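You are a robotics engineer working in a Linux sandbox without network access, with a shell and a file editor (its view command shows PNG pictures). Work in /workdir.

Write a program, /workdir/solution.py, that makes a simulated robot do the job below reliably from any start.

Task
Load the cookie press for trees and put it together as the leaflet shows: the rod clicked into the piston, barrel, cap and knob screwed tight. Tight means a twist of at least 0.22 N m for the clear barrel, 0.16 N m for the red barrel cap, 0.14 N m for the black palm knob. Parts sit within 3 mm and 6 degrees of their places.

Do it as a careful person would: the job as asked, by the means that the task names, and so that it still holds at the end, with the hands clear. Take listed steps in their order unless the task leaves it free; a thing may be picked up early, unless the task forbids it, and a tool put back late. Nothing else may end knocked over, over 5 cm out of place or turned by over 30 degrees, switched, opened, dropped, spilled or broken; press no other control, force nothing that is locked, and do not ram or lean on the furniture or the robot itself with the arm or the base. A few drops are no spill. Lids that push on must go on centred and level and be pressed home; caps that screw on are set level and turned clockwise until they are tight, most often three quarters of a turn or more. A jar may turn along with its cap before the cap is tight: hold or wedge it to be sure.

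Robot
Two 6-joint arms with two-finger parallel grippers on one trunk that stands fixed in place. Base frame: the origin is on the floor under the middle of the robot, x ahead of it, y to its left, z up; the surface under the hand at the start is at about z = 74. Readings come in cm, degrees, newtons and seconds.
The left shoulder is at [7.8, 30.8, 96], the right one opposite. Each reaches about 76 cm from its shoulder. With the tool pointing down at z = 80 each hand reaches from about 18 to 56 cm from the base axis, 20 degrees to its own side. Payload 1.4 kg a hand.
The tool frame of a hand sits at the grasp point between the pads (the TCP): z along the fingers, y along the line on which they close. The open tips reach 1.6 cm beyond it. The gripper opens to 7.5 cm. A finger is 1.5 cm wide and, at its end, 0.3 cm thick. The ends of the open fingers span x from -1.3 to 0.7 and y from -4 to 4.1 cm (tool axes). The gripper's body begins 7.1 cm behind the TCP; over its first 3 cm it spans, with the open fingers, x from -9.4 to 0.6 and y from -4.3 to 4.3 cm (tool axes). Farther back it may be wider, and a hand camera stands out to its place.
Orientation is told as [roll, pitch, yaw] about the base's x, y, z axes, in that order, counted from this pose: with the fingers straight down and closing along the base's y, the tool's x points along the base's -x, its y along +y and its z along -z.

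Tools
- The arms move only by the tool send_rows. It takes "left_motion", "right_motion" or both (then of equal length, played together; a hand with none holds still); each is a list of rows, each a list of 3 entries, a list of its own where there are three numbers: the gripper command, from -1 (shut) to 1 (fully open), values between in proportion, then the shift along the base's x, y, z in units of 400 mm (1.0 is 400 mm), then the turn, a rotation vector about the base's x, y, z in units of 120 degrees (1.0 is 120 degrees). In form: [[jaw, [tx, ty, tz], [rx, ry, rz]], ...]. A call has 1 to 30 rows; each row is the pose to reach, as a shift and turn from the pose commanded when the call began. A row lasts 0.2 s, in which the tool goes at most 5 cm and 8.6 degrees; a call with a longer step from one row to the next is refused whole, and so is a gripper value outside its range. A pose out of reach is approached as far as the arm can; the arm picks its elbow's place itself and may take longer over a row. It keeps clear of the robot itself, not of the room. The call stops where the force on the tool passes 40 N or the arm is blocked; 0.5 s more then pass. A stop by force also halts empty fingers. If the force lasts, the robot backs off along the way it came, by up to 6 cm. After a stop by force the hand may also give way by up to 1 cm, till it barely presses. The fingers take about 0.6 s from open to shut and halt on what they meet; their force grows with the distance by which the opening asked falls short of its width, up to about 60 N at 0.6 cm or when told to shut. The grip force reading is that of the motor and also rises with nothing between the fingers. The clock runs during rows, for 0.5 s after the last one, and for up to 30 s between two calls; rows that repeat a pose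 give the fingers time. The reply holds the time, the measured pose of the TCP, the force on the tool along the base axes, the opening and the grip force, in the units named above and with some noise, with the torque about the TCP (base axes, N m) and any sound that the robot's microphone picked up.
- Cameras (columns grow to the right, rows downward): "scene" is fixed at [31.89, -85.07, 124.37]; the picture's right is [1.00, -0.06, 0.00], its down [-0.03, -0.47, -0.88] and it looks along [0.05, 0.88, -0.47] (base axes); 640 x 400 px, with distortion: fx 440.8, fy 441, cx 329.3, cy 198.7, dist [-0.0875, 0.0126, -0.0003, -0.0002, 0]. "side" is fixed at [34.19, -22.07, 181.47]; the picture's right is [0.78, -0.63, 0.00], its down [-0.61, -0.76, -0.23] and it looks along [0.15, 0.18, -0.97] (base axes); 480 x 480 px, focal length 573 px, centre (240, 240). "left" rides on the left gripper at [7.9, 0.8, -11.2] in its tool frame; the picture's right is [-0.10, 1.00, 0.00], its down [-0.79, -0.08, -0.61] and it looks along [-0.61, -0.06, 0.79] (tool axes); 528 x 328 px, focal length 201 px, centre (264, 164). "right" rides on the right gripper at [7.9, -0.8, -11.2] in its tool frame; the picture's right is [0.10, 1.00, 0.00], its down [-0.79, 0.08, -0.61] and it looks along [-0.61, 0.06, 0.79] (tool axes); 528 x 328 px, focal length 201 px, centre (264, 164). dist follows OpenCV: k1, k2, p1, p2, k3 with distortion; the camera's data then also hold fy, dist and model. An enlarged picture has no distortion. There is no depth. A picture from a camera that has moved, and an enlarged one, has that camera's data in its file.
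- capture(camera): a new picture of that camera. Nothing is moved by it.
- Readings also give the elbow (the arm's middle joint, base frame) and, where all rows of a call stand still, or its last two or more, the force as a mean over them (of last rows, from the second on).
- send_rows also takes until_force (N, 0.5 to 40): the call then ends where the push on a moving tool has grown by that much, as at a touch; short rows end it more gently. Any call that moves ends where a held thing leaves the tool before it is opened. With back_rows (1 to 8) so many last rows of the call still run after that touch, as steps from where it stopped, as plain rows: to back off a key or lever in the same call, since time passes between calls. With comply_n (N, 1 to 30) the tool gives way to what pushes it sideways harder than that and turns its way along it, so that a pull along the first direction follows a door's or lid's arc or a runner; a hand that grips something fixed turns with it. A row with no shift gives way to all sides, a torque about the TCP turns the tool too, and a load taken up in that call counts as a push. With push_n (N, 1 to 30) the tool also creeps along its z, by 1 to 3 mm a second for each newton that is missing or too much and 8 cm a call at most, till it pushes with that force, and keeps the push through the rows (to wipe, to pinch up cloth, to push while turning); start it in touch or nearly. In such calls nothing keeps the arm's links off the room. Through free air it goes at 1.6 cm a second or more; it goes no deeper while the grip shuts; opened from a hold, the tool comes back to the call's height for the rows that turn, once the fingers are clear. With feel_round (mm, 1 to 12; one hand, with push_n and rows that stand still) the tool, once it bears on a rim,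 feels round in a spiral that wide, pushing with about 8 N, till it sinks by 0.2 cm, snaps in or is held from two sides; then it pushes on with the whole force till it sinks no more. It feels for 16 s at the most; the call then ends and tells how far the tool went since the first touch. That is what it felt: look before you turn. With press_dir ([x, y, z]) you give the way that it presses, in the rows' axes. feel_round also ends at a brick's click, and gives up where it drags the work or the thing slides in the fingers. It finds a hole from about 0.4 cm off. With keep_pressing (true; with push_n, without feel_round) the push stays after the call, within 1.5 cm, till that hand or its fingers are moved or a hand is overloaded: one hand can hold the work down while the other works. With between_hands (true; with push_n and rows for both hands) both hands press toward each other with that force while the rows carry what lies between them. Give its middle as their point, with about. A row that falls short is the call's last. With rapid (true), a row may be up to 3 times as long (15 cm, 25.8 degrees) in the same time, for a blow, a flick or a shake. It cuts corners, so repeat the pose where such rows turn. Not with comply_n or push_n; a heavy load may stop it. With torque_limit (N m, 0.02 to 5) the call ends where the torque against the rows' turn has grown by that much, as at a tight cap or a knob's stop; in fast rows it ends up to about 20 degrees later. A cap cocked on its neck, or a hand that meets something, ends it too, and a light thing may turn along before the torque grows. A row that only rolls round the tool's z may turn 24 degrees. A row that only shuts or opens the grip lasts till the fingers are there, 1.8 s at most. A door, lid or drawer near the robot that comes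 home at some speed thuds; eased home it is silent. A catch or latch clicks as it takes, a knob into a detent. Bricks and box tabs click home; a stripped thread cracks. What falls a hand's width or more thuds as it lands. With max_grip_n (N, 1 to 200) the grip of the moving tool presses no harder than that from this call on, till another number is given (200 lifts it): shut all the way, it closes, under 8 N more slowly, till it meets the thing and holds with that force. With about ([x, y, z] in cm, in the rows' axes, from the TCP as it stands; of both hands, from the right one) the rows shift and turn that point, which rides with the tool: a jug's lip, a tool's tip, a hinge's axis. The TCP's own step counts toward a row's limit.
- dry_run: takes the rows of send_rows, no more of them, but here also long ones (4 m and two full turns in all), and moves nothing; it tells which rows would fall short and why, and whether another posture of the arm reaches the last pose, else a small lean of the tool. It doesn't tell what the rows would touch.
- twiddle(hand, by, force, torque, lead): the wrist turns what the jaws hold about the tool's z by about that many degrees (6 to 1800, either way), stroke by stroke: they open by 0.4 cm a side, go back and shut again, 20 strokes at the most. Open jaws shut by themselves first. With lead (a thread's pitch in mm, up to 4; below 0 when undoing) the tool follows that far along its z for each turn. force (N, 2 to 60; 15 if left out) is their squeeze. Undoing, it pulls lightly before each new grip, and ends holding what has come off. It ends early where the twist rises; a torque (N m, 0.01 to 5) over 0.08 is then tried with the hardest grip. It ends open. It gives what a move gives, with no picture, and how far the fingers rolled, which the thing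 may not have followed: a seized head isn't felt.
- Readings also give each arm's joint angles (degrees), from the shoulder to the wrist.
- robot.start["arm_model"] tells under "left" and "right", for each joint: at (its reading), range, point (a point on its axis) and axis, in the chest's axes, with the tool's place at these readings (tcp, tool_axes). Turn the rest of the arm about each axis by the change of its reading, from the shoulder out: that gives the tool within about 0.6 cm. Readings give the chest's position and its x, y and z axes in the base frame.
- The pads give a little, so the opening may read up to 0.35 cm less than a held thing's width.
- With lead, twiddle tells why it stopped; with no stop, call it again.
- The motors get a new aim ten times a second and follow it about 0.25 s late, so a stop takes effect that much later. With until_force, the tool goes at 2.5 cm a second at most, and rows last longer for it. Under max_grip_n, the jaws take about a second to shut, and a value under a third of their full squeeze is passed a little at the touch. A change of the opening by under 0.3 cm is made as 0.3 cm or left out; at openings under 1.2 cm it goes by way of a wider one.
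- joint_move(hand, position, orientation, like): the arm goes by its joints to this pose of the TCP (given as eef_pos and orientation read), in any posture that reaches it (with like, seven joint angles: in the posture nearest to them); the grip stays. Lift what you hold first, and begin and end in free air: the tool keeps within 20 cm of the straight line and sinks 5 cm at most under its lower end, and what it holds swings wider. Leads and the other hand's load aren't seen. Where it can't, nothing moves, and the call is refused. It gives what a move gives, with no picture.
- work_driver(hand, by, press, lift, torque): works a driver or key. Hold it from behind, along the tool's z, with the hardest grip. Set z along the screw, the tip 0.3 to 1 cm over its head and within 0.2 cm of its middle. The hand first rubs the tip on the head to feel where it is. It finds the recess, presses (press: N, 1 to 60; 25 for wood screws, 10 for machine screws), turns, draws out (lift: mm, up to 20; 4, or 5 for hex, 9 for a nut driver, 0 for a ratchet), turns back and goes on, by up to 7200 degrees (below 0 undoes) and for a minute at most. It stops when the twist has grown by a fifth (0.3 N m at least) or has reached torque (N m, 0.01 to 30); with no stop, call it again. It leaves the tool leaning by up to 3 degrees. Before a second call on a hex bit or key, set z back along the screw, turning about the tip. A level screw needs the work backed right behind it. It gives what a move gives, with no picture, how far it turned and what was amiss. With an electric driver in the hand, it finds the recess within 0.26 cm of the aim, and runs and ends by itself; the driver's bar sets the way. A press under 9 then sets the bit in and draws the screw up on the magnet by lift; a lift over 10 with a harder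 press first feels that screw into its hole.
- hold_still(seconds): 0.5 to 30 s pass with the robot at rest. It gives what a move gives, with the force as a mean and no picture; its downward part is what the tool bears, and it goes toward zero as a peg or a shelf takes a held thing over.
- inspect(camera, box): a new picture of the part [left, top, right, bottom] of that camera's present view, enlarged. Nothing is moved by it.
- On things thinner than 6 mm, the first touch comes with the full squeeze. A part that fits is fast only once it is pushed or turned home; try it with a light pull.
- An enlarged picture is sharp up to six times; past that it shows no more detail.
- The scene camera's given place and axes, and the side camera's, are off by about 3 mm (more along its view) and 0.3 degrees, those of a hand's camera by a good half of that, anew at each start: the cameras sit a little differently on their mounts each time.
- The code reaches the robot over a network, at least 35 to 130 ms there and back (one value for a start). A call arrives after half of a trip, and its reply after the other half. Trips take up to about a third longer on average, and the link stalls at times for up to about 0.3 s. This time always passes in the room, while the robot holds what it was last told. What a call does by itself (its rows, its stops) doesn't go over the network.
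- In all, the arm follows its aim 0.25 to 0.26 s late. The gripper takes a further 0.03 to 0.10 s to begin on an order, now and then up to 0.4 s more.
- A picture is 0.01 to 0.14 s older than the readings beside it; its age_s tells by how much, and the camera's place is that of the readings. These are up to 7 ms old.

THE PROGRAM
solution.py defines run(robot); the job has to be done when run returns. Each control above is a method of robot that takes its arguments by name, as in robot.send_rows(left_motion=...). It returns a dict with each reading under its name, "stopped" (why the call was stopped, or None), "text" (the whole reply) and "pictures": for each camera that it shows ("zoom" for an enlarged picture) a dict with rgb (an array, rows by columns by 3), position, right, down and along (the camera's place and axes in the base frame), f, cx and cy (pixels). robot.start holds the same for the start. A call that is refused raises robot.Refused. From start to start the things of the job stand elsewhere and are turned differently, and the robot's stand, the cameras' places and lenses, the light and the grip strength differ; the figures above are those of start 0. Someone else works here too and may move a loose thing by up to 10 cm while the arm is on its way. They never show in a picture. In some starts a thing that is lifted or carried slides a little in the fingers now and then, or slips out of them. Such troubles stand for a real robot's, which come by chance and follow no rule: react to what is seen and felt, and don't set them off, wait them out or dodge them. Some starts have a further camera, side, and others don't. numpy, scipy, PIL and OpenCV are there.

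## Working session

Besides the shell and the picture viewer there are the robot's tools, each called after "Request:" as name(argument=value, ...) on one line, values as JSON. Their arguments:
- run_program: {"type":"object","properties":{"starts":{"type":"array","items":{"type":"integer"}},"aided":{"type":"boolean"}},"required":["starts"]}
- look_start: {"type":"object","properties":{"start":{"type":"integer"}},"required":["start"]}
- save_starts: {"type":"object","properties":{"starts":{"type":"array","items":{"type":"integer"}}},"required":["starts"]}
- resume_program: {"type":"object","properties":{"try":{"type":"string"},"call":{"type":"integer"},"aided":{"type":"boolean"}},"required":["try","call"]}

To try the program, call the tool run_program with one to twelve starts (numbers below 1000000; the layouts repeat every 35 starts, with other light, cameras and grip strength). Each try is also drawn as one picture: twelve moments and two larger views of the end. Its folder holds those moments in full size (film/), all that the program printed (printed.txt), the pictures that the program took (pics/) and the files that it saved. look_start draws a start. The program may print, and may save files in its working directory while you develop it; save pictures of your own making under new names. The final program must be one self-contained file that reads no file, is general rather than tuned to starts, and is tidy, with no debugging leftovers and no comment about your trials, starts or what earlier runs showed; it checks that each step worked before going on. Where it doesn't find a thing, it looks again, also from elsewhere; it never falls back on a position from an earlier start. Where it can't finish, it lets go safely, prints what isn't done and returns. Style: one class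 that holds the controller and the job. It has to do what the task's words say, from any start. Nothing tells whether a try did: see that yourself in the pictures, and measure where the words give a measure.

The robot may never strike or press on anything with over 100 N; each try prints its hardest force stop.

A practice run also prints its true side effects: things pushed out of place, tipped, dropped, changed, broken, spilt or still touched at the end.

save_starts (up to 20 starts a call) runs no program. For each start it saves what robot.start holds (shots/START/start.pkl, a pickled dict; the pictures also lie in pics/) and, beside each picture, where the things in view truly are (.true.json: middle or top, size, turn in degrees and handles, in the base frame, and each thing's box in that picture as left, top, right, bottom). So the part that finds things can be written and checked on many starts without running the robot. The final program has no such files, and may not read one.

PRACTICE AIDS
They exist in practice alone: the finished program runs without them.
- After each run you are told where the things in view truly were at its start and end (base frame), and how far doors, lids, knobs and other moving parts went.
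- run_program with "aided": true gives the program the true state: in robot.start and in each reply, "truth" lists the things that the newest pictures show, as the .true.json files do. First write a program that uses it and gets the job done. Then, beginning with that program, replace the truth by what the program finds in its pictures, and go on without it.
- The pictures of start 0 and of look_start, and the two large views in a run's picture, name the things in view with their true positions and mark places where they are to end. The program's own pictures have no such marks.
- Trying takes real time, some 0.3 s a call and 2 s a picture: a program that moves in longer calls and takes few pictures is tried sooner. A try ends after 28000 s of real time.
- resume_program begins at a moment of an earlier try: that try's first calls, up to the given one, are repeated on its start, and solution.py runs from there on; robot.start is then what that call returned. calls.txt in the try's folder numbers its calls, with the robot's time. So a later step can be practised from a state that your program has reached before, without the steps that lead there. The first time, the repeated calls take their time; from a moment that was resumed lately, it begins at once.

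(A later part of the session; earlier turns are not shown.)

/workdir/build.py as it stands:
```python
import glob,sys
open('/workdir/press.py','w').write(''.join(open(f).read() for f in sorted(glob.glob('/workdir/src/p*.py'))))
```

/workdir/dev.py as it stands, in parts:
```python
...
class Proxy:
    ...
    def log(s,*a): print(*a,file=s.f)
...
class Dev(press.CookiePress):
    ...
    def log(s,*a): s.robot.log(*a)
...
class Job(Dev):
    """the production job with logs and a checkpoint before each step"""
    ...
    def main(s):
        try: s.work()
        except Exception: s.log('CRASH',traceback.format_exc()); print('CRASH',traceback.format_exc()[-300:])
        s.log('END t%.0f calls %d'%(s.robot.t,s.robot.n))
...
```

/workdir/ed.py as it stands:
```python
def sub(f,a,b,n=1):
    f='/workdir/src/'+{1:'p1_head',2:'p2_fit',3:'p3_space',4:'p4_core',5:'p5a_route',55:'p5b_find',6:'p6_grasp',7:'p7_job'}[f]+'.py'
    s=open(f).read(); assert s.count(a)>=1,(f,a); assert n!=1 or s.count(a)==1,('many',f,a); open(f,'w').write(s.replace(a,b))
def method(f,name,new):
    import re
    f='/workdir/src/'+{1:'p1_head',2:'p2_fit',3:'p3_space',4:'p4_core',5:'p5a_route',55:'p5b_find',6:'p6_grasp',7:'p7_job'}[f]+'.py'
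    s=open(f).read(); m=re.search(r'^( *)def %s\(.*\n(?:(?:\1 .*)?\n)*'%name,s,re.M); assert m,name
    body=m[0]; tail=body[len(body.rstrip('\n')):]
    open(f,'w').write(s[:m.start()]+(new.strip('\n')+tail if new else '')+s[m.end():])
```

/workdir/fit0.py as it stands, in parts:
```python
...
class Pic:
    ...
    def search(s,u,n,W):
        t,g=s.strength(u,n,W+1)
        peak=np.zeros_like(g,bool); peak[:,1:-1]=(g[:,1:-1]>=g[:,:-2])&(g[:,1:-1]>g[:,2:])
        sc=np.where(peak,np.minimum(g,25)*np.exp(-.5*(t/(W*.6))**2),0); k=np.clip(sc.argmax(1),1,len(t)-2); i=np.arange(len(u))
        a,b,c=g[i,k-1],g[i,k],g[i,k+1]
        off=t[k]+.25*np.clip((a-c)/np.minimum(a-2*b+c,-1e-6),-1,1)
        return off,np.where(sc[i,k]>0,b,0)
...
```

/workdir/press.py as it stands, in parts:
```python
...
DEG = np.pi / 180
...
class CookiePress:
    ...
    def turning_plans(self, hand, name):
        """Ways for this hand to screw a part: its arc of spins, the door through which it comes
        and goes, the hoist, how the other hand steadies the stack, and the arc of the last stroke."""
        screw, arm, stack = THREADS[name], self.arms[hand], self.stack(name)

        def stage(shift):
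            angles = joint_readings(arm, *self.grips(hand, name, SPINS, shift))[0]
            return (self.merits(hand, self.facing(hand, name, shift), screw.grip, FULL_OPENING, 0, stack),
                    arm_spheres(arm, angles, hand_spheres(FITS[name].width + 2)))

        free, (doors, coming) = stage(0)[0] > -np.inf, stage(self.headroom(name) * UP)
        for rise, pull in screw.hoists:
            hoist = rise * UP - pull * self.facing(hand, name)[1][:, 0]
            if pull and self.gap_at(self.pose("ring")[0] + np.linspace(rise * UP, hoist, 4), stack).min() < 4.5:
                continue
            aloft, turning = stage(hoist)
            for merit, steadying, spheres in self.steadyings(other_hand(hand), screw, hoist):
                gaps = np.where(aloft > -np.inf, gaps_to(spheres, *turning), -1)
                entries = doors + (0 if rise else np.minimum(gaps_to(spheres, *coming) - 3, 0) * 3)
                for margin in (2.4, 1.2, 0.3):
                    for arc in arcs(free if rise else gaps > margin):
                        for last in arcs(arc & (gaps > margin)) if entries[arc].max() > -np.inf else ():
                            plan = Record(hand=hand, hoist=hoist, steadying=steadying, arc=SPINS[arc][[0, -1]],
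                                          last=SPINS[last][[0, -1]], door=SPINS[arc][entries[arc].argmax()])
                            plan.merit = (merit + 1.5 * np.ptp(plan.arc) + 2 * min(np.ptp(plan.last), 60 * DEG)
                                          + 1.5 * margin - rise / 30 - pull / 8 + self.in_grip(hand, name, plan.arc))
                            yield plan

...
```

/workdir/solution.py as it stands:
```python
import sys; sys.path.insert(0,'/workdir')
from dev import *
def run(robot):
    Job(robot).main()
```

```bash
cd /workdir; for k in 42 43 44 45 47 48 49; do python - <<E
import re
L=open('runs/048_start$k/log.txt').read().split('\n')
for i,l in enumerate(L):
    if l.startswith('TIGHTEN '):
        j=i+1; T=[]
        while not L[j].startswith('TIGHTENED'):
            m=re.search(r' T \[.*?,.*?, (.*?)\]',L[j])
            if m: T.append(m[1])
            j+=1
        print($k,l[8:],*T)
E
done; cat > exb.py <<'E'
from dev import *
def run(robot):
    s=Job(robot); s.until=4; LIMIT[0]=14
    class Stop(Exception): pass
    def stop(*a): raise Stop()
    s.run_down=stop; s.checkpoint=lambda *a,**k:0
    s.main()
E
printf "import sys; sys.path.insert(0,'/workdir')\nfrom exb import *\n" > solution.py
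```

```text
42 barrel 0.27 0.34 0.41 0.61
42 cap 0.16 0.3 0.25 0.28 0.35 0.56
42 knob 0.08 0.1 0.08 0.09 0.08 0.18 0.14 0.21 0.2 0.26 0.28 0.29
43 barrel 0.23 0.47 0.57
43 cap 0.21 0.21 0.21 0.31 0.51
43 knob 0.02 0.04 0.13 0.14 0.16 0.12 0.25 0.24 0.33 0.27 0.19
44 barrel 0.34 0.47 0.42 0.46
44 cap 0.18 0.24 0.25 0.27 0.39 0.61
44 knob 0.01 0.05 0.09 0.08 0.17 0.18 0.17 0.26 0.33 0.24 0.1
45 barrel 0.17 0.16 0.32 0.57 0.62
45 cap 0.18 0.23 0.25 0.28 0.63
45 knob 0.08 0.12 0.13 0.16 0.19 0.17 0.24 0.23 0.21 0.2
47 barrel 0.22 0.34 0.42 0.49
48 barrel 0.32 0.35 0.65
48 cap 0.26 0.29 0.29 0.37 0.37 0.52
48 knob 0.04 0.1 0.14 0.15 0.27 0.26 0.2 0.28
49 barrel 0.23 0.31 0.46 0.57
49 cap 0.17 0.21 0.24 0.26 0.2 0.27 0.42 0.47
49 knob 0.02 0.06 0.1 0.12 0.17 0.27 0.21 0.24 0.31
```

```bash
cd /workdir; python - <<'E'
from ed import *
sub(7,'''2 * min(np.ptp(plan.last), 60 * DEG)
                                          + 1.5 * margin -''','''5 * min(np.ptp(plan.last), 60 * DEG)
                                          + margin -''')
E
python build.py
```

```text
(no output)
```

Request:
run_program(starts=[46,42,45,47,0,3,22,27], aided=true)

```text
start 46: the program ran to its end; ended at 356 s after 328 calls; force stops 0; side effects: none; picture: runs/049_start46/film.png
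truly, at the start (base frame, cm): foot ring middle [41.4, 3.1, 75.3], turned -178.0 degrees; green tree disc middle [28.9, 20.8, 76.3], turned -90.0 degrees; dough log middle [45.9, 18.2, 78.5], turned 62.0 degrees; white piston middle [34.4, -27.9, 75.1], turned 119.0 degrees; orange stop collar middle [35.5, -36.8, 75.2], turned -84.0 degrees; clear barrel middle [29.9, -8.1, 76.6], turned -48.0 degrees; steel rod middle [45.0, -22.0, 80.1], turned -90.0 degrees; red barrel cap middle [22.1, -23.0, 75.0], turned 47.0 degrees; black palm knob middle [46.2, -16.9, 75.4], turned 94.0 degrees; pink heart disc middle [29.0, 12.5, 76.3], turned -90.0 degrees; yellow star disc middle [29.0, 29.5, 76.3], turned -90.0 degrees; white coaster middle [46.4, 20.9, 74.3], turned -97.0 degrees
truly, at the end (base frame, cm): foot ring middle [34.5, -17.1, 77.0], turned 168.0 degrees; green tree disc middle [34.5, -16.7, 76.8], turned 13.0 degrees; dough log middle [45.9, 18.2, 78.5], turned 62.0 degrees; white piston middle [34.4, -27.9, 75.1], turned 119.0 degrees; orange stop collar middle [35.5, -36.8, 75.2], turned -84.0 degrees; clear barrel middle [34.5, -11.3, 76.8], turned 158.0 degrees; steel rod middle [45.0, -22.0, 80.1], turned -90.0 degrees; red barrel cap middle [22.1, -23.0, 75.0], turned 47.0 degrees; black palm knob middle [46.2, -16.9, 75.4], turned 94.0 degrees; yellow star disc middle [29.0, 29.5, 76.3], turned -90.0 degrees; pink heart disc middle [29.0, 12.5, 76.3], turned -90.0 degrees; white coaster middle [46.4, 20.9, 74.3], turned -97.0 degrees
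Trouble with 'screw the barrel tight': the barrel is the wrong way up
Trouble with 'screw the barrel tight': the right hand shut to 5.71 cm instead of 5.05
Trouble with 'screw the barrel tight': the right hand shut to 5.78 cm instead of 5.05
Trouble with 'screw the barrel tight': the right hand shut to 5.81 cm instead of 5.05
Trouble with 'screw the barrel tight': the right hand shut to 5.81 cm instead of 5.05
Trouble with 'screw the barrel tight': the right hand shut to 5.78 cm instead of 5.05
Trouble with 'screw the barrel tight': the right hand shut to 5.81 cm instead of 5.05
Trouble with 'screw the barrel tight': the right hand shut to 5.78 cm instead of 5.05
Not done: screw the barrel tight

start 42: the program ran to its end; ended at 152 s after 140 calls; force stops 0; side effects: none; picture: runs/049_start42/film.png
truly, at the start (base frame, cm): foot ring middle [32.4, -3.1, 75.3], turned -176.0 degrees; green tree disc middle [39.4, 35.6, 76.3], turned -88.0 degrees; dough log middle [66.4, 17.6, 77.8], turned 92.0 degrees; white piston middle [55.9, 14.6, 75.1], turned 139.0 degrees; orange stop collar middle [45.7, -11.2, 75.2], turned -46.0 degrees; clear barrel middle [35.3, 9.3, 76.6], turned 90.0 degrees; steel rod middle [55.0, -7.0, 80.1], turned -90.0 degrees; red barrel cap middle [53.8, 0.1, 75.0], turned 90.0 degrees; black palm knob middle [46.9, -27.9, 75.4], turned 167.0 degrees; yellow star disc middle [39.0, 44.5, 76.3], turned -90.0 degrees; pink heart disc middle [39.0, 27.5, 76.3], turned -90.0 degrees; white coaster middle [54.0, 40.0, 74.3], turned -90.0 degrees
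truly, at the end (base frame, cm): foot ring middle [30.7, -5.7, 75.3], turned -177.0 degrees; green tree disc middle [30.6, -5.8, 75.3], turned -156.0 degrees; dough log middle [66.4, 17.6, 77.8], turned 92.0 degrees; white piston middle [55.9, 14.6, 75.1], turned 139.0 degrees; orange stop collar middle [45.7, -11.2, 75.2], turned -46.0 degrees; clear barrel middle [30.7, -5.7, 81.1], turned 128.0 degrees; steel rod middle [55.0, -7.0, 80.1], turned -90.0 degrees; red barrel cap middle [53.8, 0.1, 75.0], turned 90.0 degrees; black palm knob middle [46.9, -27.9, 75.4], turned 167.0 degrees; yellow star disc middle [39.0, 44.5, 76.3], turned -90.0 degrees; pink heart disc middle [39.0, 27.5, 76.3], turned -90.0 degrees; white coaster middle [54.0, 40.0, 74.3], turned -90.0 degrees
CRASH logged
    try: step(*a)
         ~~~~^^^^
  File "/workdir/press.py", line 2170, in screw_on
    self.run_down(hand, name, plan.arc)
    ~~~~~~~~~~~~~^^^^^^^^^^^^^^^^^^^^^^
  File "/workdir/exb.py", line 5, in stop
    def stop(*a): raise Stop()
                  ^^^^^^^^^^^^
exb.run.<locals>.Stop

start 45: the program ran to its end; ended at 287 s after 254 calls; force stops 0; side effects: none; picture: runs/049_start45/film.png
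truly, at the start (base frame, cm): foot ring middle [33.1, -23.3, 75.3], turned -12.0 degrees; green tree disc middle [34.0, 21.0, 76.3], turned -90.0 degrees; dough log middle [49.7, 3.1, 77.8], turned 87.0 degrees; white piston middle [56.0, -19.9, 75.1], turned -172.0 degrees; orange stop collar middle [45.2, -44.4, 75.2], turned -164.0 degrees; clear barrel middle [36.5, 2.0, 76.6], turned -1.0 degrees; steel rod middle [50.0, -22.0, 80.1], turned -90.0 degrees; red barrel cap middle [34.9, -39.3, 75.0], turned 15.0 degrees; black palm knob middle [45.9, -27.9, 75.4], turned -55.0 degrees; yellow star disc middle [34.0, 29.5, 76.3], turned -90.0 degrees; white coaster middle [49.0, 25.0, 74.3], turned -90.0 degrees; pink heart disc middle [34.0, 12.5, 76.3], turned -90.0 degrees
truly, at the end (base frame, cm): foot ring middle [28.6, -10.9, 75.3], turned 10.0 degrees; green tree disc middle [28.6, -10.8, 75.3], turned 173.0 degrees; dough log middle [49.7, 3.1, 77.8], turned 87.0 degrees; white piston middle [56.0, -19.9, 75.1], turned -172.0 degrees; orange stop collar middle [45.2, -44.4, 75.2], turned -164.0 degrees; clear barrel middle [28.6, -10.9, 81.1], turned -35.0 degrees; steel rod middle [50.0, -22.0, 80.1], turned -90.0 degrees; red barrel cap middle [34.9, -39.3, 75.0], turned 15.0 degrees; black palm knob middle [45.9, -27.9, 75.4], turned -55.0 degrees; pink heart disc middle [34.0, 12.5, 76.3], turned -90.0 degrees; yellow star disc middle [34.0, 29.5, 76.3], turned -90.0 degrees; white coaster middle [49.0, 25.0, 74.3], turned -90.0 degrees; leaflet middle [73.7, -15.7, 87.3], turned -92.0 degrees
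Trouble with 'screw the barrel tight': the barrel is the wrong way up
CRASH logged
    try: step(*a)
         ~~~~^^^^
  File "/workdir/press.py", line 2170, in screw_on
    self.run_down(hand, name, plan.arc)
    ~~~~~~~~~~~~~^^^^^^^^^^^^^^^^^^^^^^
  File "/workdir/exb.py", line 5, in stop
    def stop(*a): raise Stop()
                  ^^^^^^^^^^^^
exb.run.<locals>.Stop

start 47: the program ran to its end; ended at 341 s after 269 calls; force stops 0; side effects: none; picture: runs/049_start47/film.png
truly, at the start (base frame, cm): foot ring middle [41.6, -1.7, 75.3], turned 114.0 degrees; green tree disc middle [63.6, 15.6, 76.3], turned -135.0 degrees; dough log middle [64.2, 28.1, 77.8], turned -65.0 degrees; white piston middle [58.8, -14.3, 75.1], turned 36.0 degrees; orange stop collar middle [40.8, -27.1, 75.2], turned 139.0 degrees; clear barrel middle [70.6, -4.3, 76.6], turned -82.0 degrees; steel rod middle [44.5, -26.2, 80.1], turned -135.0 degrees; red barrel cap middle [27.1, -32.4, 75.0], turned 151.0 degrees; black palm knob middle [29.8, -11.7, 75.4], turned 10.0 degrees
truly, at the end (base frame, cm): foot ring middle [35.0, -0.8, 75.3], turned 26.0 degrees; green tree disc middle [35.0, -0.7, 75.3], turned -165.0 degrees; dough log middle [64.2, 28.1, 77.8], turned -65.0 degrees; white piston middle [58.8, -14.3, 75.1], turned 36.0 degrees; orange stop collar middle [40.8, -27.1, 75.2], turned 139.0 degrees; clear barrel middle [35.0, -0.8, 81.1], turned -114.0 degrees; steel rod middle [44.5, -26.2, 80.1], turned -135.0 degrees; red barrel cap middle [27.1, -32.4, 75.0], turned 151.0 degrees; black palm knob middle [29.8, -11.7, 75.4], turned 10.0 degrees; pink heart disc middle [57.6, 9.5, 76.3], turned -135.0 degrees; yellow star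 disc middle [69.7, 21.6, 76.3], turned -135.0 degrees; white coaster middle [77.1, 7.8, 74.3], turned -135.0 degrees
Trouble with 'stand the foot ring up': the ring has been moved
Trouble with 'stand the foot ring up': the ring has been moved
Trouble with 'screw the barrel tight': the barrel is the wrong way up
CRASH logged
    try: step(*a)
         ~~~~^^^^
  File "/workdir/press.py", line 2170, in screw_on
    self.run_down(hand, name, plan.arc)
    ~~~~~~~~~~~~~^^^^^^^^^^^^^^^^^^^^^^
  File "/workdir/exb.py", line 5, in stop
    def stop(*a): raise Stop()
                  ^^^^^^^^^^^^
exb.run.<locals>.Stop

start 0: the program ran to its end; ended at 151 s after 139 calls; force stops 0; side effects: none; picture: runs/049_start0/film.png
truly, at the start (base frame, cm): foot ring middle [47.3, -2.7, 75.3], turned -17.0 degrees; green tree disc middle [39.0, 31.0, 76.3], turned -90.0 degrees; dough log middle [58.7, 9.8, 77.8], turned 96.0 degrees; white piston middle [39.5, 10.5, 75.1], turned 33.0 degrees; orange stop collar middle [33.0, -26.9, 75.2], turned 61.0 degrees; clear barrel middle [48.3, 10.8, 76.6], turned 106.0 degrees; steel rod middle [55.0, -12.0, 80.1], turned -90.0 degrees; red barrel cap middle [46.9, -37.3, 75.0], turned -166.0 degrees; black palm knob middle [49.4, -21.6, 75.4], turned 46.0 degrees; yellow star disc middle [39.0, 39.5, 76.3], turned -90.0 degrees; pink heart disc middle [39.0, 22.5, 76.3], turned -90.0 degrees; white coaster middle [54.0, 35.0, 74.3], turned -90.0 degrees
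truly, at the end (base frame, cm): foot ring middle [30.4, -3.8, 75.3], turned -2.0 degrees; green tree disc middle [30.5, -3.8, 75.3], turned -150.0 degrees; dough log middle [58.7, 9.8, 77.8], turned 96.0 degrees; white piston middle [39.5, 10.5, 75.1], turned 33.0 degrees; orange stop collar middle [33.0, -26.9, 75.2], turned 61.0 degrees; clear barrel middle [30.4, -3.8, 80.5], turned -127.0 degrees; steel rod middle [55.0, -12.0, 80.1], turned -90.0 degrees; red barrel cap middle [46.9, -37.3, 75.0], turned -166.0 degrees; black palm knob middle [49.4, -21.6, 75.4], turned 46.0 degrees; pink heart disc middle [39.0, 22.5, 76.3], turned -90.0 degrees; yellow star disc middle [39.0, 39.5, 76.3], turned -90.0 degrees; white coaster middle [54.0, 35.0, 74.3], turned -90.0 degrees
CRASH logged
    try: step(*a)
         ~~~~^^^^
  File "/workdir/press.py", line 2170, in screw_on
    self.run_down(hand, name, plan.arc)
    ~~~~~~~~~~~~~^^^^^^^^^^^^^^^^^^^^^^
  File "/workdir/exb.py", line 5, in stop
    def stop(*a): raise Stop()
                  ^^^^^^^^^^^^
exb.run.<locals>.Stop

start 3: the program ran to its end; ended at 189 s after 161 calls; force stops 0; side effects: none; picture: runs/049_start3/film.png
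truly, at the start (base frame, cm): foot ring middle [60.2, -13.3, 75.3], turned 75.0 degrees; green tree disc middle [39.3, 40.4, 76.3], turned -88.0 degrees; dough log middle [44.6, 35.1, 76.6], turned 61.0 degrees; white piston middle [51.7, 13.9, 75.1], turned -17.0 degrees; orange stop collar middle [50.3, -13.9, 75.2], turned -33.0 degrees; clear barrel middle [30.8, 39.7, 76.6], turned -46.0 degrees; steel rod middle [55.0, -2.0, 80.1], turned -90.0 degrees; red barrel cap middle [46.5, -35.0, 75.0], turned -44.0 degrees; black palm knob middle [39.8, 10.2, 75.4], turned 120.0 degrees; yellow star disc middle [39.0, 49.5, 76.3], turned -90.0 degrees; pink heart disc middle [34.3, 30.1, 74.7], turned -107.0 degrees; white coaster middle [53.5, 37.9, 74.3], turned -84.0 degrees
truly, at the end (base frame, cm): foot ring middle [32.2, -2.2, 75.3], turned 120.0 degrees; green tree disc middle [32.3, -2.3, 75.3], turned 161.0 degrees; dough log middle [44.6, 35.1, 76.6], turned 61.0 degrees; white piston middle [51.7, 13.9, 75.1], turned -17.0 degrees; orange stop collar middle [50.3, -13.9, 75.2], turned -33.0 degrees; clear barrel middle [32.3, -2.2, 80.5], turned 120.0 degrees; steel rod middle [55.0, -2.0, 80.1], turned -90.0 degrees; red barrel cap middle [46.5, -35.0, 75.0], turned -44.0 degrees; black palm knob middle [39.8, 10.2, 75.4], turned 120.0 degrees; pink heart disc middle [34.3, 30.1, 74.7], turned -107.0 degrees; yellow star disc middle [39.0, 49.5, 76.3], turned -90.0 degrees; white coaster middle [53.5, 37.9, 74.3], turned -84.0 degrees
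CRASH logged
    try: step(*a)
         ~~~~^^^^
  File "/workdir/press.py", line 2170, in screw_on
    self.run_down(hand, name, plan.arc)
    ~~~~~~~~~~~~~^^^^^^^^^^^^^^^^^^^^^^
  File "/workdir/exb.py", line 5, in stop
    def stop(*a): raise Stop()
                  ^^^^^^^^^^^^
exb.run.<locals>.Stop

start 22: the program ran to its end; ended at 230 s after 203 calls; force stops 0; side effects: none; picture: runs/049_start22/film.png
truly, at the start (base frame, cm): foot ring middle [22.0, -3.3, 75.3], turned 173.0 degrees; green tree disc middle [29.4, 20.7, 76.3], turned -90.0 degrees; dough log middle [53.9, 20.6, 77.8], turned -19.0 degrees; white piston middle [55.7, -6.8, 75.1], turned 72.0 degrees; orange stop collar middle [45.9, -42.1, 75.2], turned 164.0 degrees; clear barrel middle [41.2, 6.3, 76.6], turned 162.0 degrees; steel rod middle [45.0, -22.0, 80.1], turned -90.0 degrees; red barrel cap middle [25.7, -25.3, 75.0], turned -117.0 degrees; black palm knob middle [38.6, -23.0, 75.4], turned -148.0 degrees; pink heart disc middle [29.0, 12.5, 76.3], turned -90.0 degrees; yellow star disc middle [29.0, 29.5, 76.3], turned -90.0 degrees; white coaster middle [44.0, 25.0, 74.3], turned -90.0 degrees
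truly, at the end (base frame, cm): foot ring middle [30.2, -0.1, 75.3], turned 89.0 degrees; green tree disc middle [30.2, -0.2, 75.3], turned -119.0 degrees; dough log middle [53.9, 20.6, 77.8], turned -19.0 degrees; white piston middle [55.7, -6.8, 75.1], turned 72.0 degrees; orange stop collar middle [45.9, -42.1, 75.2], turned 164.0 degrees; clear barrel middle [30.2, -0.1, 81.1], turned -83.0 degrees; steel rod middle [45.0, -22.0, 80.1], turned -90.0 degrees; red barrel cap middle [25.7, -25.3, 75.0], turned -117.0 degrees; black palm knob middle [38.6, -23.0, 75.4], turned -148.0 degrees; pink heart disc middle [29.0, 12.5, 76.3], turned -90.0 degrees; white coaster middle [44.0, 25.0, 74.3], turned -90.0 degrees; yellow star disc middle [29.0, 29.5, 76.3], turned -90.0 degrees; leaflet middle [74.6, 0.4, 87.3], turned -90.0 degrees
CRASH logged
    try: step(*a)
         ~~~~^^^^
  File "/workdir/press.py", line 2170, in screw_on
    self.run_down(hand, name, plan.arc)
    ~~~~~~~~~~~~~^^^^^^^^^^^^^^^^^^^^^^
  File "/workdir/exb.py", line 5, in stop
    def stop(*a): raise Stop()
                  ^^^^^^^^^^^^
exb.run.<locals>.Stop

start 27: the program ran to its end; ended at 233 s after 203 calls; force stops 0; side effects: none; picture: runs/049_start27/film.png
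truly, at the start (base frame, cm): foot ring middle [22.6, 2.6, 75.3], turned -125.0 degrees; green tree disc middle [29.0, 36.2, 76.3], turned -93.0 degrees; dough log middle [57.1, 41.9, 77.8], turned -54.0 degrees; white piston middle [30.0, -8.5, 75.1], turned 33.0 degrees; orange stop collar middle [26.4, -23.1, 75.2], turned 13.0 degrees; clear barrel middle [50.3, 14.7, 76.6], turned -16.0 degrees; steel rod middle [45.0, -7.0, 80.1], turned -90.0 degrees; red barrel cap middle [45.1, 1.7, 75.0], turned 161.0 degrees; black palm knob middle [41.4, -16.2, 75.4], turned 12.0 degrees; pink heart disc middle [29.0, 27.5, 76.3], turned -90.0 degrees; yellow star disc middle [29.0, 44.5, 76.3], turned -90.0 degrees
truly, at the end (base frame, cm): foot ring middle [28.7, 3.1, 75.3], turned -32.0 degrees; green tree disc middle [28.8, 3.1, 75.3], turned -151.0 degrees; dough log middle [57.1, 41.9, 77.8], turned -54.0 degrees; white piston middle [30.0, -8.5, 75.1], turned 33.0 degrees; orange stop collar middle [26.4, -23.1, 75.2], turned 13.0 degrees; clear barrel middle [28.7, 3.1, 81.1], turned -108.0 degrees; steel rod middle [45.0, -7.0, 80.1], turned -90.0 degrees; red barrel cap middle [45.1, 1.7, 75.0], turned 161.0 degrees; black palm knob middle [41.4, -16.2, 75.4], turned 12.0 degrees; pink heart disc middle [29.0, 27.5, 76.3], turned -90.0 degrees; yellow star disc middle [29.0, 44.5, 76.3], turned -90.0 degrees; white coaster middle [44.0, 40.0, 74.3], turned -90.0 degrees
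Trouble with 'screw the barrel tight': the barrel is the wrong way up
CRASH logged
    try: step(*a)
         ~~~~^^^^
  File "/workdir/press.py", line 2170, in screw_on
    self.run_down(hand, name, plan.arc)
    ~~~~~~~~~~~~~^^^^^^^^^^^^^^^^^^^^^^
  File "/workdir/exb.py", line 5, in stop
    def stop(*a): raise Stop()
                  ^^^^^^^^^^^^
exb.run.<locals>.Stop
```

```bash
cd /workdir; for k in 46 0 3 42 22; do echo == $k; grep "^SLIDE\|^ENDS\|TROUBLE" runs/049_start$k/log.txt | head -12 | cut -c1-175; done
```

```text
== 46
SLIDE @96 barrel -0.0 gain 0.00 | right 48 44 44 61 59 58 56 52 82 59 49 50 51 53 47 43 44 | scene 53 53 53 53 75 75 76 76 77 78 69 69 69 71 71 71 71
SLIDE @100 barrel -0.0 gain 0.00 | right 48 42 41 56 44 44 44 57 66 59 57 58 56 48 43 40 41 | scene 63 79 79 79 79 79 79 79 79 76 75 75 74 74 74 45 46
SLIDE @106 barrel -0.0 gain 0.00 | right 50 41 44 60 42 47 49 53 71 58 54 53 55 49 40 38 39 | scene 77 80 82 80 69 85 85 73 76 74 76 73 48 49 48 49 46
SLIDE @113 barrel -0.0 gain 0.00 | right 48 44 43 65 44 48 50 57 72 58 57 55 52 47 40 37 41 | scene 78 72 73 82 85 76 75 75 75 75 76 73 50 45 45 44 46
SLIDE @131 barrel -0.0 gain 0.00 | right 40 38 41 52 39 41 47 43 61 50 49 50 50 41 40 37 36 | scene 71 75 75 71 70 71 75 78 77 77 75 71 74 47 48 50 46
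SLIDE @141 barrel -0.0 gain 0.00 | right 37 37 48 56 39 43 45 51 73 62 45 50 35 40 38 42 38 | scene 77 73 81 81 83 79 72 71 76 79 79 78 77 47 50 50 45
SLIDE @174 barrel -0.0 gain 0.00 | right 38 42 46 54 47 47 47 47 69 57 47 46 39 41 40 42 37 | scene 74 73 72 77 71 72 72 79 79 82 81 81 80 51 56 55 53
SLIDE @183 barrel -0.0 gain 0.00 | right 38 41 49 52 47 40 43 46 70 58 50 46 41 42 40 42 39 | scene 77 75 77 82 80 68 69 77 77 79 77 76 74 51 52 47 48
SLIDE @197 barrel -1.0 gain 0.10 | right 45 43 59 69 54 54 49 61 79 61 62 53 38 40 40 43 43 | scene 89 90 90 93 90 80 80 82 73 75 73 73 73 47 47 43 43
ENDS h 1.27 barrel c[35.69 -0.4  80.69] tilt 1.0 true [36.2, -0.7, 81.1] tilt 0 yaw -144.0
TROUBLE the barrel is the wrong way up | mind_ends:2114 < mind_ends:106 < set_on_thread:2122 < screw_on:2158
SLIDE @207 barrel -0.0 gain 0.00 | right 46 55 59 57 57 53 57 59 64 54 47 47 50 52 55 56 57
== 0
SLIDE @101 barrel -0.0 gain 0.00 | right 43 44 42 47 42 42 39 38 78 50 49 48 45 52 35 36 40
SLIDE @105 barrel -0.0 gain 0.00 | right 47 46 44 45 41 41 41 44 74 55 53 53 53 56 45 48 52 | scene 53 70 69 71 72 73 74 74 74 72 76 77 77 76 77 76 45
SLIDE @111 barrel -0.0 gain 0.00 | right 53 50 46 55 54 43 40 47 72 52 51 53 50 52 47 48 45 | scene 73 73 74 73 72 72 63 79 80 80 80 74 76 76 74 74 75
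SLIDE @118 barrel -0.0 gain 0.00 | right 54 51 49 52 46 54 52 47 72 53 49 51 51 46 44 48 43 | scene 73 73 82 83 85 84 85 82 83 83 76 76 81 76 77 77 49
SLIDE @127 barrel 1.0 gain 0.21 | right 48 48 50 58 51 58 53 50 66 49 48 48 46 65 47 43 42 | scene 69 65 75 74 73 73 74 65 63 64 84 85 85 85 85 85 63
ENDS h 2.48 barrel c[30.54 -3.92 81.54] tilt 0.8 true [30.4, -3.7, 80.5] tilt 179 yaw -127.0
== 3
SLIDE @108 barrel -0.0 gain 0.00 | left  45 45 43 53 44 44 38 45 72 48 46 43 44 46 39 42 42 | scene 44 44 44 47 46 45 54 85 86 85 85 63 63 72 72 52 45
SLIDE @113 barrel -0.0 gain 0.00 | left  52 54 47 54 48 44 43 47 72 51 53 54 52 59 39 39 40 | scene 63 66 66 65 64 83 84 84 85 85 85 71 70 72 72 71 71
SLIDE @119 barrel -0.0 gain 0.00 | left  57 55 67 56 54 47 46 47 72 55 56 58 52 54 43 42 40 | scene 74 69 70 73 73 65 86 87 87 86 73 71 72 71 67 54 56
SLIDE @126 barrel -0.0 gain 0.00 | left  54 55 50 58 52 57 54 44 71 54 56 56 51 54 42 41 44 | scene 85 82 81 81 79 78 77 88 88 88 81 73 72 73 71 57 57
SLIDE @149 barrel 1.0 gain 0.09 | left  54 54 56 61 55 63 57 50 67 48 46 44 48 57 54 44 41 | scene 81 81 81 70  0  0 83  0 68 64 62 90 89 87 81 79 76
ENDS h 2.50 barrel c[31.66 -2.14 81.54] tilt 1.0 true [32.3, -2.2, 80.5] tilt 180 yaw 120.0
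== 42
SLIDE @103 barrel -0.0 gain 0.00 | left  42 46 42 52 46 47 40 50 78 51 53 52 51 55 43 44 45 | scene 57 54 59 58 80 80 80 80 80 80 80 80 80 60 58 60 59
SLIDE @107 barrel -0.0 gain 0.00 | left  48 46 41 52 51 46 46 49 70 56 56 56 58 60 37 40 37 | scene 52 48 57 58 59 70 78 81 83 83 77 69 67 69 68 67 46
SLIDE @113 barrel -0.0 gain 0.00 | left  56 52 47 55 61 53 51 47 73 50 57 57 58 61 41 44 41 | scene 60 83 82 81 73 71 69 79 84 84 67 65 67 62 60 49 49
SLIDE @120 barrel -0.0 gain 0.00 | left  53 55 49 62 56 66 57 50 74 52 57 58 55 60 44 42 41 | scene 65 59 69 72 78 78 68 75 80 81 67 66 68 68 59 47 45
SLIDE @129 barrel -0.0 gain 0.00 | left  52 60 52 66 68 55 55 55 73 47 61 56 65 65 46 43 41 | scene 63 64 88 86 78 78 78 84 73 83 72 72 67 66 62 48 48
ENDS h 2.00 barrel c[30.93 -6.01 81.08] tilt 0.6 true [30.7, -5.7, 81.1] tilt 0 yaw 128.0
== 22
SLIDE @108 barrel -0.0 gain 0.00 | right 52 50 49 64 55 56 53 56 81 62 46 60 61 55 44 43 46 | scene 49 50 54 54 54 69 77 80 77 77 76 70 73 71 71 71 40
SLIDE @112 barrel -0.0 gain 0.00 | right 54 58 42 55 52 49 52 45 69 53 57 62 60 54 52 46 49 | scene 44 45 44 65 66 67 67 66 65 66 67 72 68 71 68 69 69
SLIDE @118 barrel -0.0 gain 0.00 | right 50 49 43 56 50 55 46 55 69 51 55 52 52 45 48 47 48 | scene 64 66 67 67 67 70 71 71 69 68 69 71 71 71 45 44 41
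SLIDE @125 barrel -0.0 gain 0.00 | right 46 46 46 59 51 59 53 56 76 58 61 48 57 54 47 53 47 | scene  0 55 46 65 69 70 66 64 59 64 67 59 66 33 34 38 41
SLIDE @140 barrel -0.0 gain 0.00 | right 47 46 50 54 50 50 48 49 58 56 57 51 57 54 48 53 48 | scene 58 49 54 53 67 69 70 73 69 70 72 57 59 41 40 44 41
SLIDE @150 barrel -0.0 gain 0.00 | right 50 48 59 55 49 49 52 53 69 58 53 58 48 53 54 51 52 | scene  0  0 64 67 75 76 71 71 67 58 51 43 39 41 41 41 39
SLIDE @171 barrel -0.0 gain 0.00 | right 42 44 50 51 46 48 43 46 68 56 45 55 44 45 44 42 43 | scene 55 53 54 75 74 79 80 73 73 72 66 69 44 46 45 47 46
SLIDE @180 barrel -0.0 gain 0.00 | right 45 47 55 58 59 58 49 45 73 60 54 58 50 48 47 43 55 | scene 63 62 65 73 65 76 76 76 76 76 68 68 49 46 48 49 47
SLIDE @192 barrel -0.0 gain 0.00 | right 49 50 62 68 63 61 49 66 77 56 49 56 46 49 50 52 47
ENDS h 2.37 barrel c[29.92  0.19 81.85] tilt 0.3 true [30.2, -0.1, 81.1] tilt 0 yaw -83.0
```

```bash
cd /workdir; for k in 46 22 0; do echo == $k; n=$(grep -n "TAKE barrel" runs/049_start$k/log.txt | head -1 | cut -d: -f1); tail -n +$n runs/049_start$k/log.txt | grep "@.* \(barrel\|ring\) \|^#.*j-1" | grep -v SLIDE | sed 's/ r\[[^]]*\]//; s/ F \[.*, \(.*\)\] T.*/ Fz \1/; s/ yaw.*//' | cut -c1-150 | sed -n 5,30p; done
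```

```text
== 46
  @90 right barrel sup 0.84 sur 2 m1.0 sh1.0 d[-0.14  0.02  0.03] barrel c[29.57 -8.23 76.57] tilt 90.0 true [29.9, -8.1, 76.6] tilt 90
#92 t102 send r n2 j-1.00 d[0. 0. 0.] {'max_grip_n': 35} p [31.36, -9.11, 77.13] Fz 0.5
#93 t104 send r n4 j-1.00 d[ 0.05 -0.02  5.  ]  p [31.06, -9.25, 81.62] Fz -2.1
  @94 right barrel sup 0.82 sur 2 m1.0 sh0.9 d[0.14 0.15 0.01] barrel c[29.28 -8.23 81.1 ] tilt 90.0 true [29.7, -8.0, 81.0] tilt 90
#97 t112 send r n24 j-1.00 d[ 2.77 12.01  7.59]  p [34.04, 2.88, 89.19] Fz 0.8
  @98 right barrel sup 0.64 sur 1 m1.0 sh0.9 d[-0.02 -0.01 -0.  ] barrel c[35.18  1.91 84.13] tilt 1.1 true [35.9, 1.9, 83.5] tilt 1
  @101 scene ring sup 0.87 sur 6 m1.0 sh0.9 d[-0.03  0.1  -0.03] ring c[34.89  2.07 75.33] tilt 0.1 true [35.2, 2.2, 75.3] tilt 0
  @102 scene barrel sup 0.76 sur 2 m1.0 sh0.8 d[ 0.37  0.01 -0.01] barrel c[35.53  1.95 84.13] tilt 0.9 true [35.9, 1.9, 83.5] tilt 1
#103 t117 send r n3 j-1.00 d[-0.75  0.03 -1.61]  p [33.2, 2.89, 87.6] Fz 3.2
  @104 right barrel sup 0.72 sur 2 m1.0 sh0.8 d[0.01 0.03 0.  ] barrel c[34.71  1.97 82.45] tilt 0.3 true [35.1, 1.9, 81.8] tilt 1
  @107 scene ring sup 0.85 sur 0 m1.0 sh0.8 d[ 0.    0.01 -0.  ] ring c[34.88  2.05 75.33] tilt 0.1 true [35.2, 2.2, 75.3] tilt 0
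  @108 scene barrel sup 0.77 sur 2 m0.9 sh0.8 d[-0.01  0.03  0.04] barrel c[34.73  1.97 82.5 ] tilt 0.1 true [35.1, 1.9, 81.8] tilt 1
  @109 scene ring sup 0.85 sur 0 m1.0 sh0.7 d[-0.  0. -0.] ring c[34.88  2.05 75.33] tilt 0.1 true [35.2, 2.2, 75.3] tilt 0
#110 t122 send r n2 j-1.00 d[ 0.14  0.06 -0.36]  p [33.24, 2.93, 87.3] Fz 2.1
  @111 right barrel sup 0.74 sur 3 m1.0 sh0.8 d[0.06 0.05 0.01] barrel c[34.88  2.06 82.28] tilt 0.7 true [35.2, 2.0, 81.6] tilt 0
  @114 scene ring sup 0.85 sur 0 m1.0 sh0.8 d[-0.  0.  0.] ring c[34.87  2.06 75.33] tilt 0.1 true [35.2, 2.2, 75.3] tilt 0
  @115 scene barrel sup 0.76 sur 5 m0.9 sh0.8 d[-0.09 -0.04 -0.02] barrel c[34.83  2.   82.26] tilt 0.3 true [35.2, 2.0, 81.6] tilt 0
  @116 scene ring sup 0.85 sur 0 m1.0 sh0.8 d[-0.  0.  0.] ring c[34.87  2.06 75.33] tilt 0.1 true [35.2, 2.2, 75.3] tilt 0
#117 t126 send r n2 j-1.00 d[ 0.05  0.07 -0.18]  p [33.32, 3.01, 87.22] Fz -0.3
#118 t128 send r n4 j-1.00 d[ 0.05 -0.04 -1.  ]  p [33.49, 3.06, 86.8] Fz 3.0
#119 t129 send r n3 j-1.00 d[-0.13 -0.1  -0.58]  p [33.52, 3.22, 86.81] Fz 3.8
#120 t130 send r n3 j-1.00 d[-0.16 -0.26 -0.59]  p [33.54, 3.27, 86.77] Fz 4.5
#121 t131 send r n3 j-1.00 d[0.29 0.57 1.49]  p [33.65, 3.32, 86.85] Fz -0.5
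#122 t133 send r n5 j-1.00 d[-1.06 -1.53 -3.47]  p [33.52, 3.27, 86.64] Fz 5.6
#123 t135 send r n9 j-1.00 d[0. 0. 0.]  p [33.43, 3.32, 86.64] Fz 5.9
#124 t140 send r n20 j-1.00 d[0. 0. 0.]  p [33.52, 3.47, 86.66] Fz 4.1
== 22
  @102 right barrel sup 0.82 sur 1 m1.0 sh1.0 d[-0.06  0.08 -0.04] barrel c[40.69  6.21 76.55] tilt 89.9 true [41.2, 6.3, 76.6] tilt 90
#104 t117 send r n2 j-1.00 d[0. 0. 0.] {'max_grip_n': 35} p [38.08, 7.25, 76.51] Fz 0.8
#105 t119 send r n4 j-1.00 d[ 0.02 -0.03  5.  ]  p [37.9, 6.81, 80.64] Fz -1.5
  @106 right barrel sup 0.80 sur 1 m1.0 sh0.8 d[ 0.06 -0.12  0.05] barrel c[40.47  5.77 80.66] tilt 89.6 true [40.9, 5.9, 80.6] tilt 90
#109 t127 send r n21 j-1.00 d[-9.07 -9.72  6.39]  p [28.92, -2.84, 87.62] Fz 1.1
  @110 right barrel sup 0.69 sur 1 m0.9 sh0.8 d[-0.    0.01 -0.01] barrel c[29.03 -2.88 84.73] tilt 1.1 true [29.2, -3.0, 84.4] tilt 1
  @113 scene ring sup 0.85 sur 7 m1.0 sh0.9 d[-0.09 -0.1  -0.03] ring c[28.83 -3.05 75.33] tilt 0.2 true [29.3, -2.9, 75.3] tilt 0
  @114 scene barrel sup 0.70 sur 5 m0.8 sh0.6 d[-0.21 -0.09 -0.  ] barrel c[28.85 -2.92 84.72] tilt 1.7 true [29.2, -3.0, 84.4] tilt 1
#115 t132 send r n3 j-1.00 d[-0.1  -0.23 -2.22]  p [28.81, -2.94, 85.41] Fz 0.7
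  @116 right barrel sup 0.68 sur 3 m1.0 sh0.8 d[-0.01 -0.01 -0.  ] barrel c[28.81 -2.95 82.56] tilt 0.3 true [29.2, -3.0, 82.2] tilt 1
  @119 scene ring sup 0.88 sur 0 m1.0 sh0.7 d[-0.01 -0.01 -0.  ] ring c[28.83 -3.07 75.33] tilt 0.2 true [29.3, -2.9, 75.3] tilt 0
  @120 scene barrel sup 0.68 sur 1 m0.9 sh0.6 d[-0.05  0.01  0.04] barrel c[28.77 -2.93 82.6 ] tilt 0.4 true [29.2, -3.0, 82.2] tilt 1
  @121 scene ring sup 0.88 sur 0 m1.0 sh0.7 d[-0. -0.  0.] ring c[28.82 -3.07 75.33] tilt 0.1 true [29.3, -2.9, 75.3] tilt 0
#122 t137 send r n2 j-1.00 d[ 0.03 -0.16 -0.49]  p [28.8, -3.03, 84.78] Fz 2.1
  @123 right barrel sup 0.78 sur 6 m0.9 sh0.8 d[0.01 0.11 0.01] barrel c[28.79 -2.98 82.03] tilt 1.2 true [29.2, -3.1, 81.6] tilt 1
  @126 scene ring sup 0.86 sur 0 m1.0 sh0.8 d[ 0.   -0.01  0.  ] ring c[28.83 -3.08 75.33] tilt 0.1 true [29.3, -2.9, 75.3] tilt 0
  @127 scene barrel sup 0.65 sur 2 m0.9 sh0.6 d[-0.02 -0.08  0.01] barrel c[28.81 -3.09 82.04] tilt 1.2 true [29.2, -3.1, 81.6] tilt 1
  @128 scene ring sup 0.85 sur 0 m1.0 sh0.8 d[-0.   -0.01  0.  ] ring c[28.83 -3.09 75.33] tilt 0.1 true [29.3, -2.9, 75.3] tilt 0
#129 t141 send r n4 j-1.00 d[ 0.01  0.07 -0.91]  p [28.81, -3.0, 84.28] Fz 5.1
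#130 t142 send r n2 j-1.00 d[-0.06  0.17  0.28]  p [28.8, -2.88, 84.3] Fz -0.5
#131 t144 send r n3 j-1.00 d[-0.87 -0.78 -1.79]  p [28.94, -2.96, 84.18] Fz 3.3
#132 t146 send r n9 j-1.00 d[0. 0. 0.]  p [28.87, -2.82, 84.15] Fz 3.5
#133 t151 send r n20 j-1.00 d[0. 0. 0.]  p [28.76, -2.78, 84.15] Fz 4.5
#134 t157 send r n29 j-1.00 d[0. 0. 0.]  p [28.82, -2.79, 84.14] Fz 3.2
#135 t158 send r n3 j-1.00 d[0.88 0.99 1.65]  p [28.94, -2.64, 84.27] Fz 1.5
#136 t160 send r n4 j-1.00 d[-0.09 -0.31  1.62]  p [28.5, -3.22, 85.14] Fz -2.8
== 0
  @93 right barrel sup 0.82 sur 1 m1.0 sh1.0 d[-0.08  0.03 -0.04] barrel c[48.42 10.64 76.55] tilt 90.0 true [48.3, 10.8, 76.6] tilt 90
#97 t108 send r n2 j-1.00 d[0. 0. 0.] {'max_grip_n': 35} p [48.53, 8.55, 77.34] Fz 0.3
#98 t109 send r n2 j-1.00 d[-0.17 -0.07 -0.21]  p [48.5, 8.53, 77.29] Fz -0.2
#99 t111 send r n4 j-1.00 d[-0.01 -0.01  5.  ]  p [48.34, 8.38, 81.51] Fz -1.5
  @100 right barrel sup 0.77 sur 1 m1.0 sh0.8 d[-0.13 -0.09  0.05] barrel c[48.06 10.41 80.78] tilt 89.4 true [47.9, 10.6, 80.7] tilt 91
#102 t118 send r n25 j-1.00 d[-17.48 -11.18   5.57]  p [30.9, -2.84, 87.65] Fz 0.7
  @103 right barrel sup 0.74 sur 0 m1.0 sh0.8 d[ 0.01  0.   -0.  ] barrel c[31.09 -3.11 84.67] tilt 1.5 true [31.0, -3.3, 84.5] tilt 179
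  @106 scene ring sup 0.86 sur 28 m1.0 sh0.9 d[-0.01 -0.29 -0.07] ring c[31.07 -3.45 75.35] tilt 0.3 true [31.0, -3.3, 75.3] tilt 0
  @107 scene barrel sup 0.76 sur 4 m1.0 sh0.6 d[ 0.02 -0.25 -0.22] barrel c[31.09 -3.32 84.42] tilt 1.9 true [31.0, -3.3, 84.5] tilt 179
#108 t123 send r n3 j-1.00 d[-0.09 -0.22 -1.85]  p [30.77, -2.99, 85.68] Fz 0.3
  @109 right barrel sup 0.74 sur 0 m1.0 sh0.8 d[-0.01 -0.01 -0.  ] barrel c[31.04 -3.33 82.53] tilt 0.4 true [30.8, -3.3, 82.6] tilt 180
  @112 right ring sup 0.60 sur 2 m1.0 sh0.5 d[ 0.05  0.03 -0.08] ring c[31.08 -3.43 75.35] tilt 0.3 true [31.0, -3.3, 75.3] tilt 0
  @113 scene barrel sup 0.81 sur 5 m1.0 sh0.6 d[-0.05 -0.08 -0.01] barrel c[30.94 -3.42 82.58] tilt 0.5 true [30.8, -3.3, 82.6] tilt 180
  @114 scene ring sup 0.89 sur 1 m1.0 sh0.8 d[0.01 0.02 0.  ] ring c[31.06 -3.48 75.34] tilt 0.3 true [31.0, -3.3, 75.3] tilt 0
#115 t127 send r n2 j-1.00 d[ 0.14 -0.08 -0.45]  p [30.89, -3.06, 85.21] Fz -0.6
  @116 right barrel sup 0.72 sur 1 m1.0 sh0.8 d[0.   0.01 0.01] barrel c[31.07 -3.42 82.11] tilt 0.5 true [30.9, -3.3, 82.1] tilt 179
  @119 right ring sup 0.59 sur 1 m1.0 sh0.7 d[ 0.03  0.01 -0.02] ring c[31.07 -3.47 75.34] tilt 0.3 true [31.0, -3.3, 75.3] tilt 0
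  @120 scene barrel sup 0.83 sur 4 m1.0 sh0.6 d[-0.03 -0.04 -0.01] barrel c[31.02 -3.44 82.11] tilt 0.2 true [30.9, -3.3, 82.1] tilt 179
  @121 scene ring sup 0.89 sur 2 m1.0 sh0.8 d[0.01 0.03 0.01] ring c[31.06 -3.49 75.34] tilt 0.3 true [31.0, -3.3, 75.3] tilt 0
#122 t132 send r n4 j-1.00 d[ 0.03 -0.03 -0.98]  p [30.89, -3.14, 84.27] Fz -2.4
#123 t134 send r n5 j-1.00 d[-2.56 -2.4  -3.87]  p [30.21, -3.43, 83.46] Fz 3.7
#124 t135 send r n4 j-1.00 d[1.79 2.14 2.95]  p [30.32, -3.34, 83.55] Fz 1.3
  @125 right barrel sup 0.65 sur 3 m1.0 sh0.7 d[ 0.   -0.01 -0.01] barrel c[30.44 -3.8  80.49] tilt 0.5 true [30.4, -3.7, 80.5] tilt 179
  @127 right barrel sup 0.67 sur 1 m1.0 sh0.8 d[-0.01 -0.03  0.05] barrel c[30.49 -3.83 81.58] tilt 1.1 true [30.4, -3.7, 80.5] tilt 179
  @127 scene barrel sup 0.86 sur 3 m1.0 sh0.5 d[ 0.06 -0.07 -0.04] barrel c[30.53 -3.91 81.53] tilt 0.9 true [30.4, -3.7, 80.5] tilt 179
  @128 scene ring sup 0.35 sur 57 m1.0 sh0.4 REJECT d[-0.3  -0.23 -0.02] ring c[31.05 -3.48 75.34] tilt 0.2 true [30.4, -3.8, 75.3] tilt 0
```

```bash
cd /workdir; sed -n '/^# -* shapes/,/^# -* the arm/p' src/p1_head.py | head -150; grep -n "^# ---" src/p1_head.py
```

```text
32:# ---------------------------------------------------------------- geometry
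111:# ---------------------------------------------------------------- the gripper
134:# ---------------------------------------------------------------- the things on the table
246:# ---------------------------------------------------------------- the arms' kinematics
```

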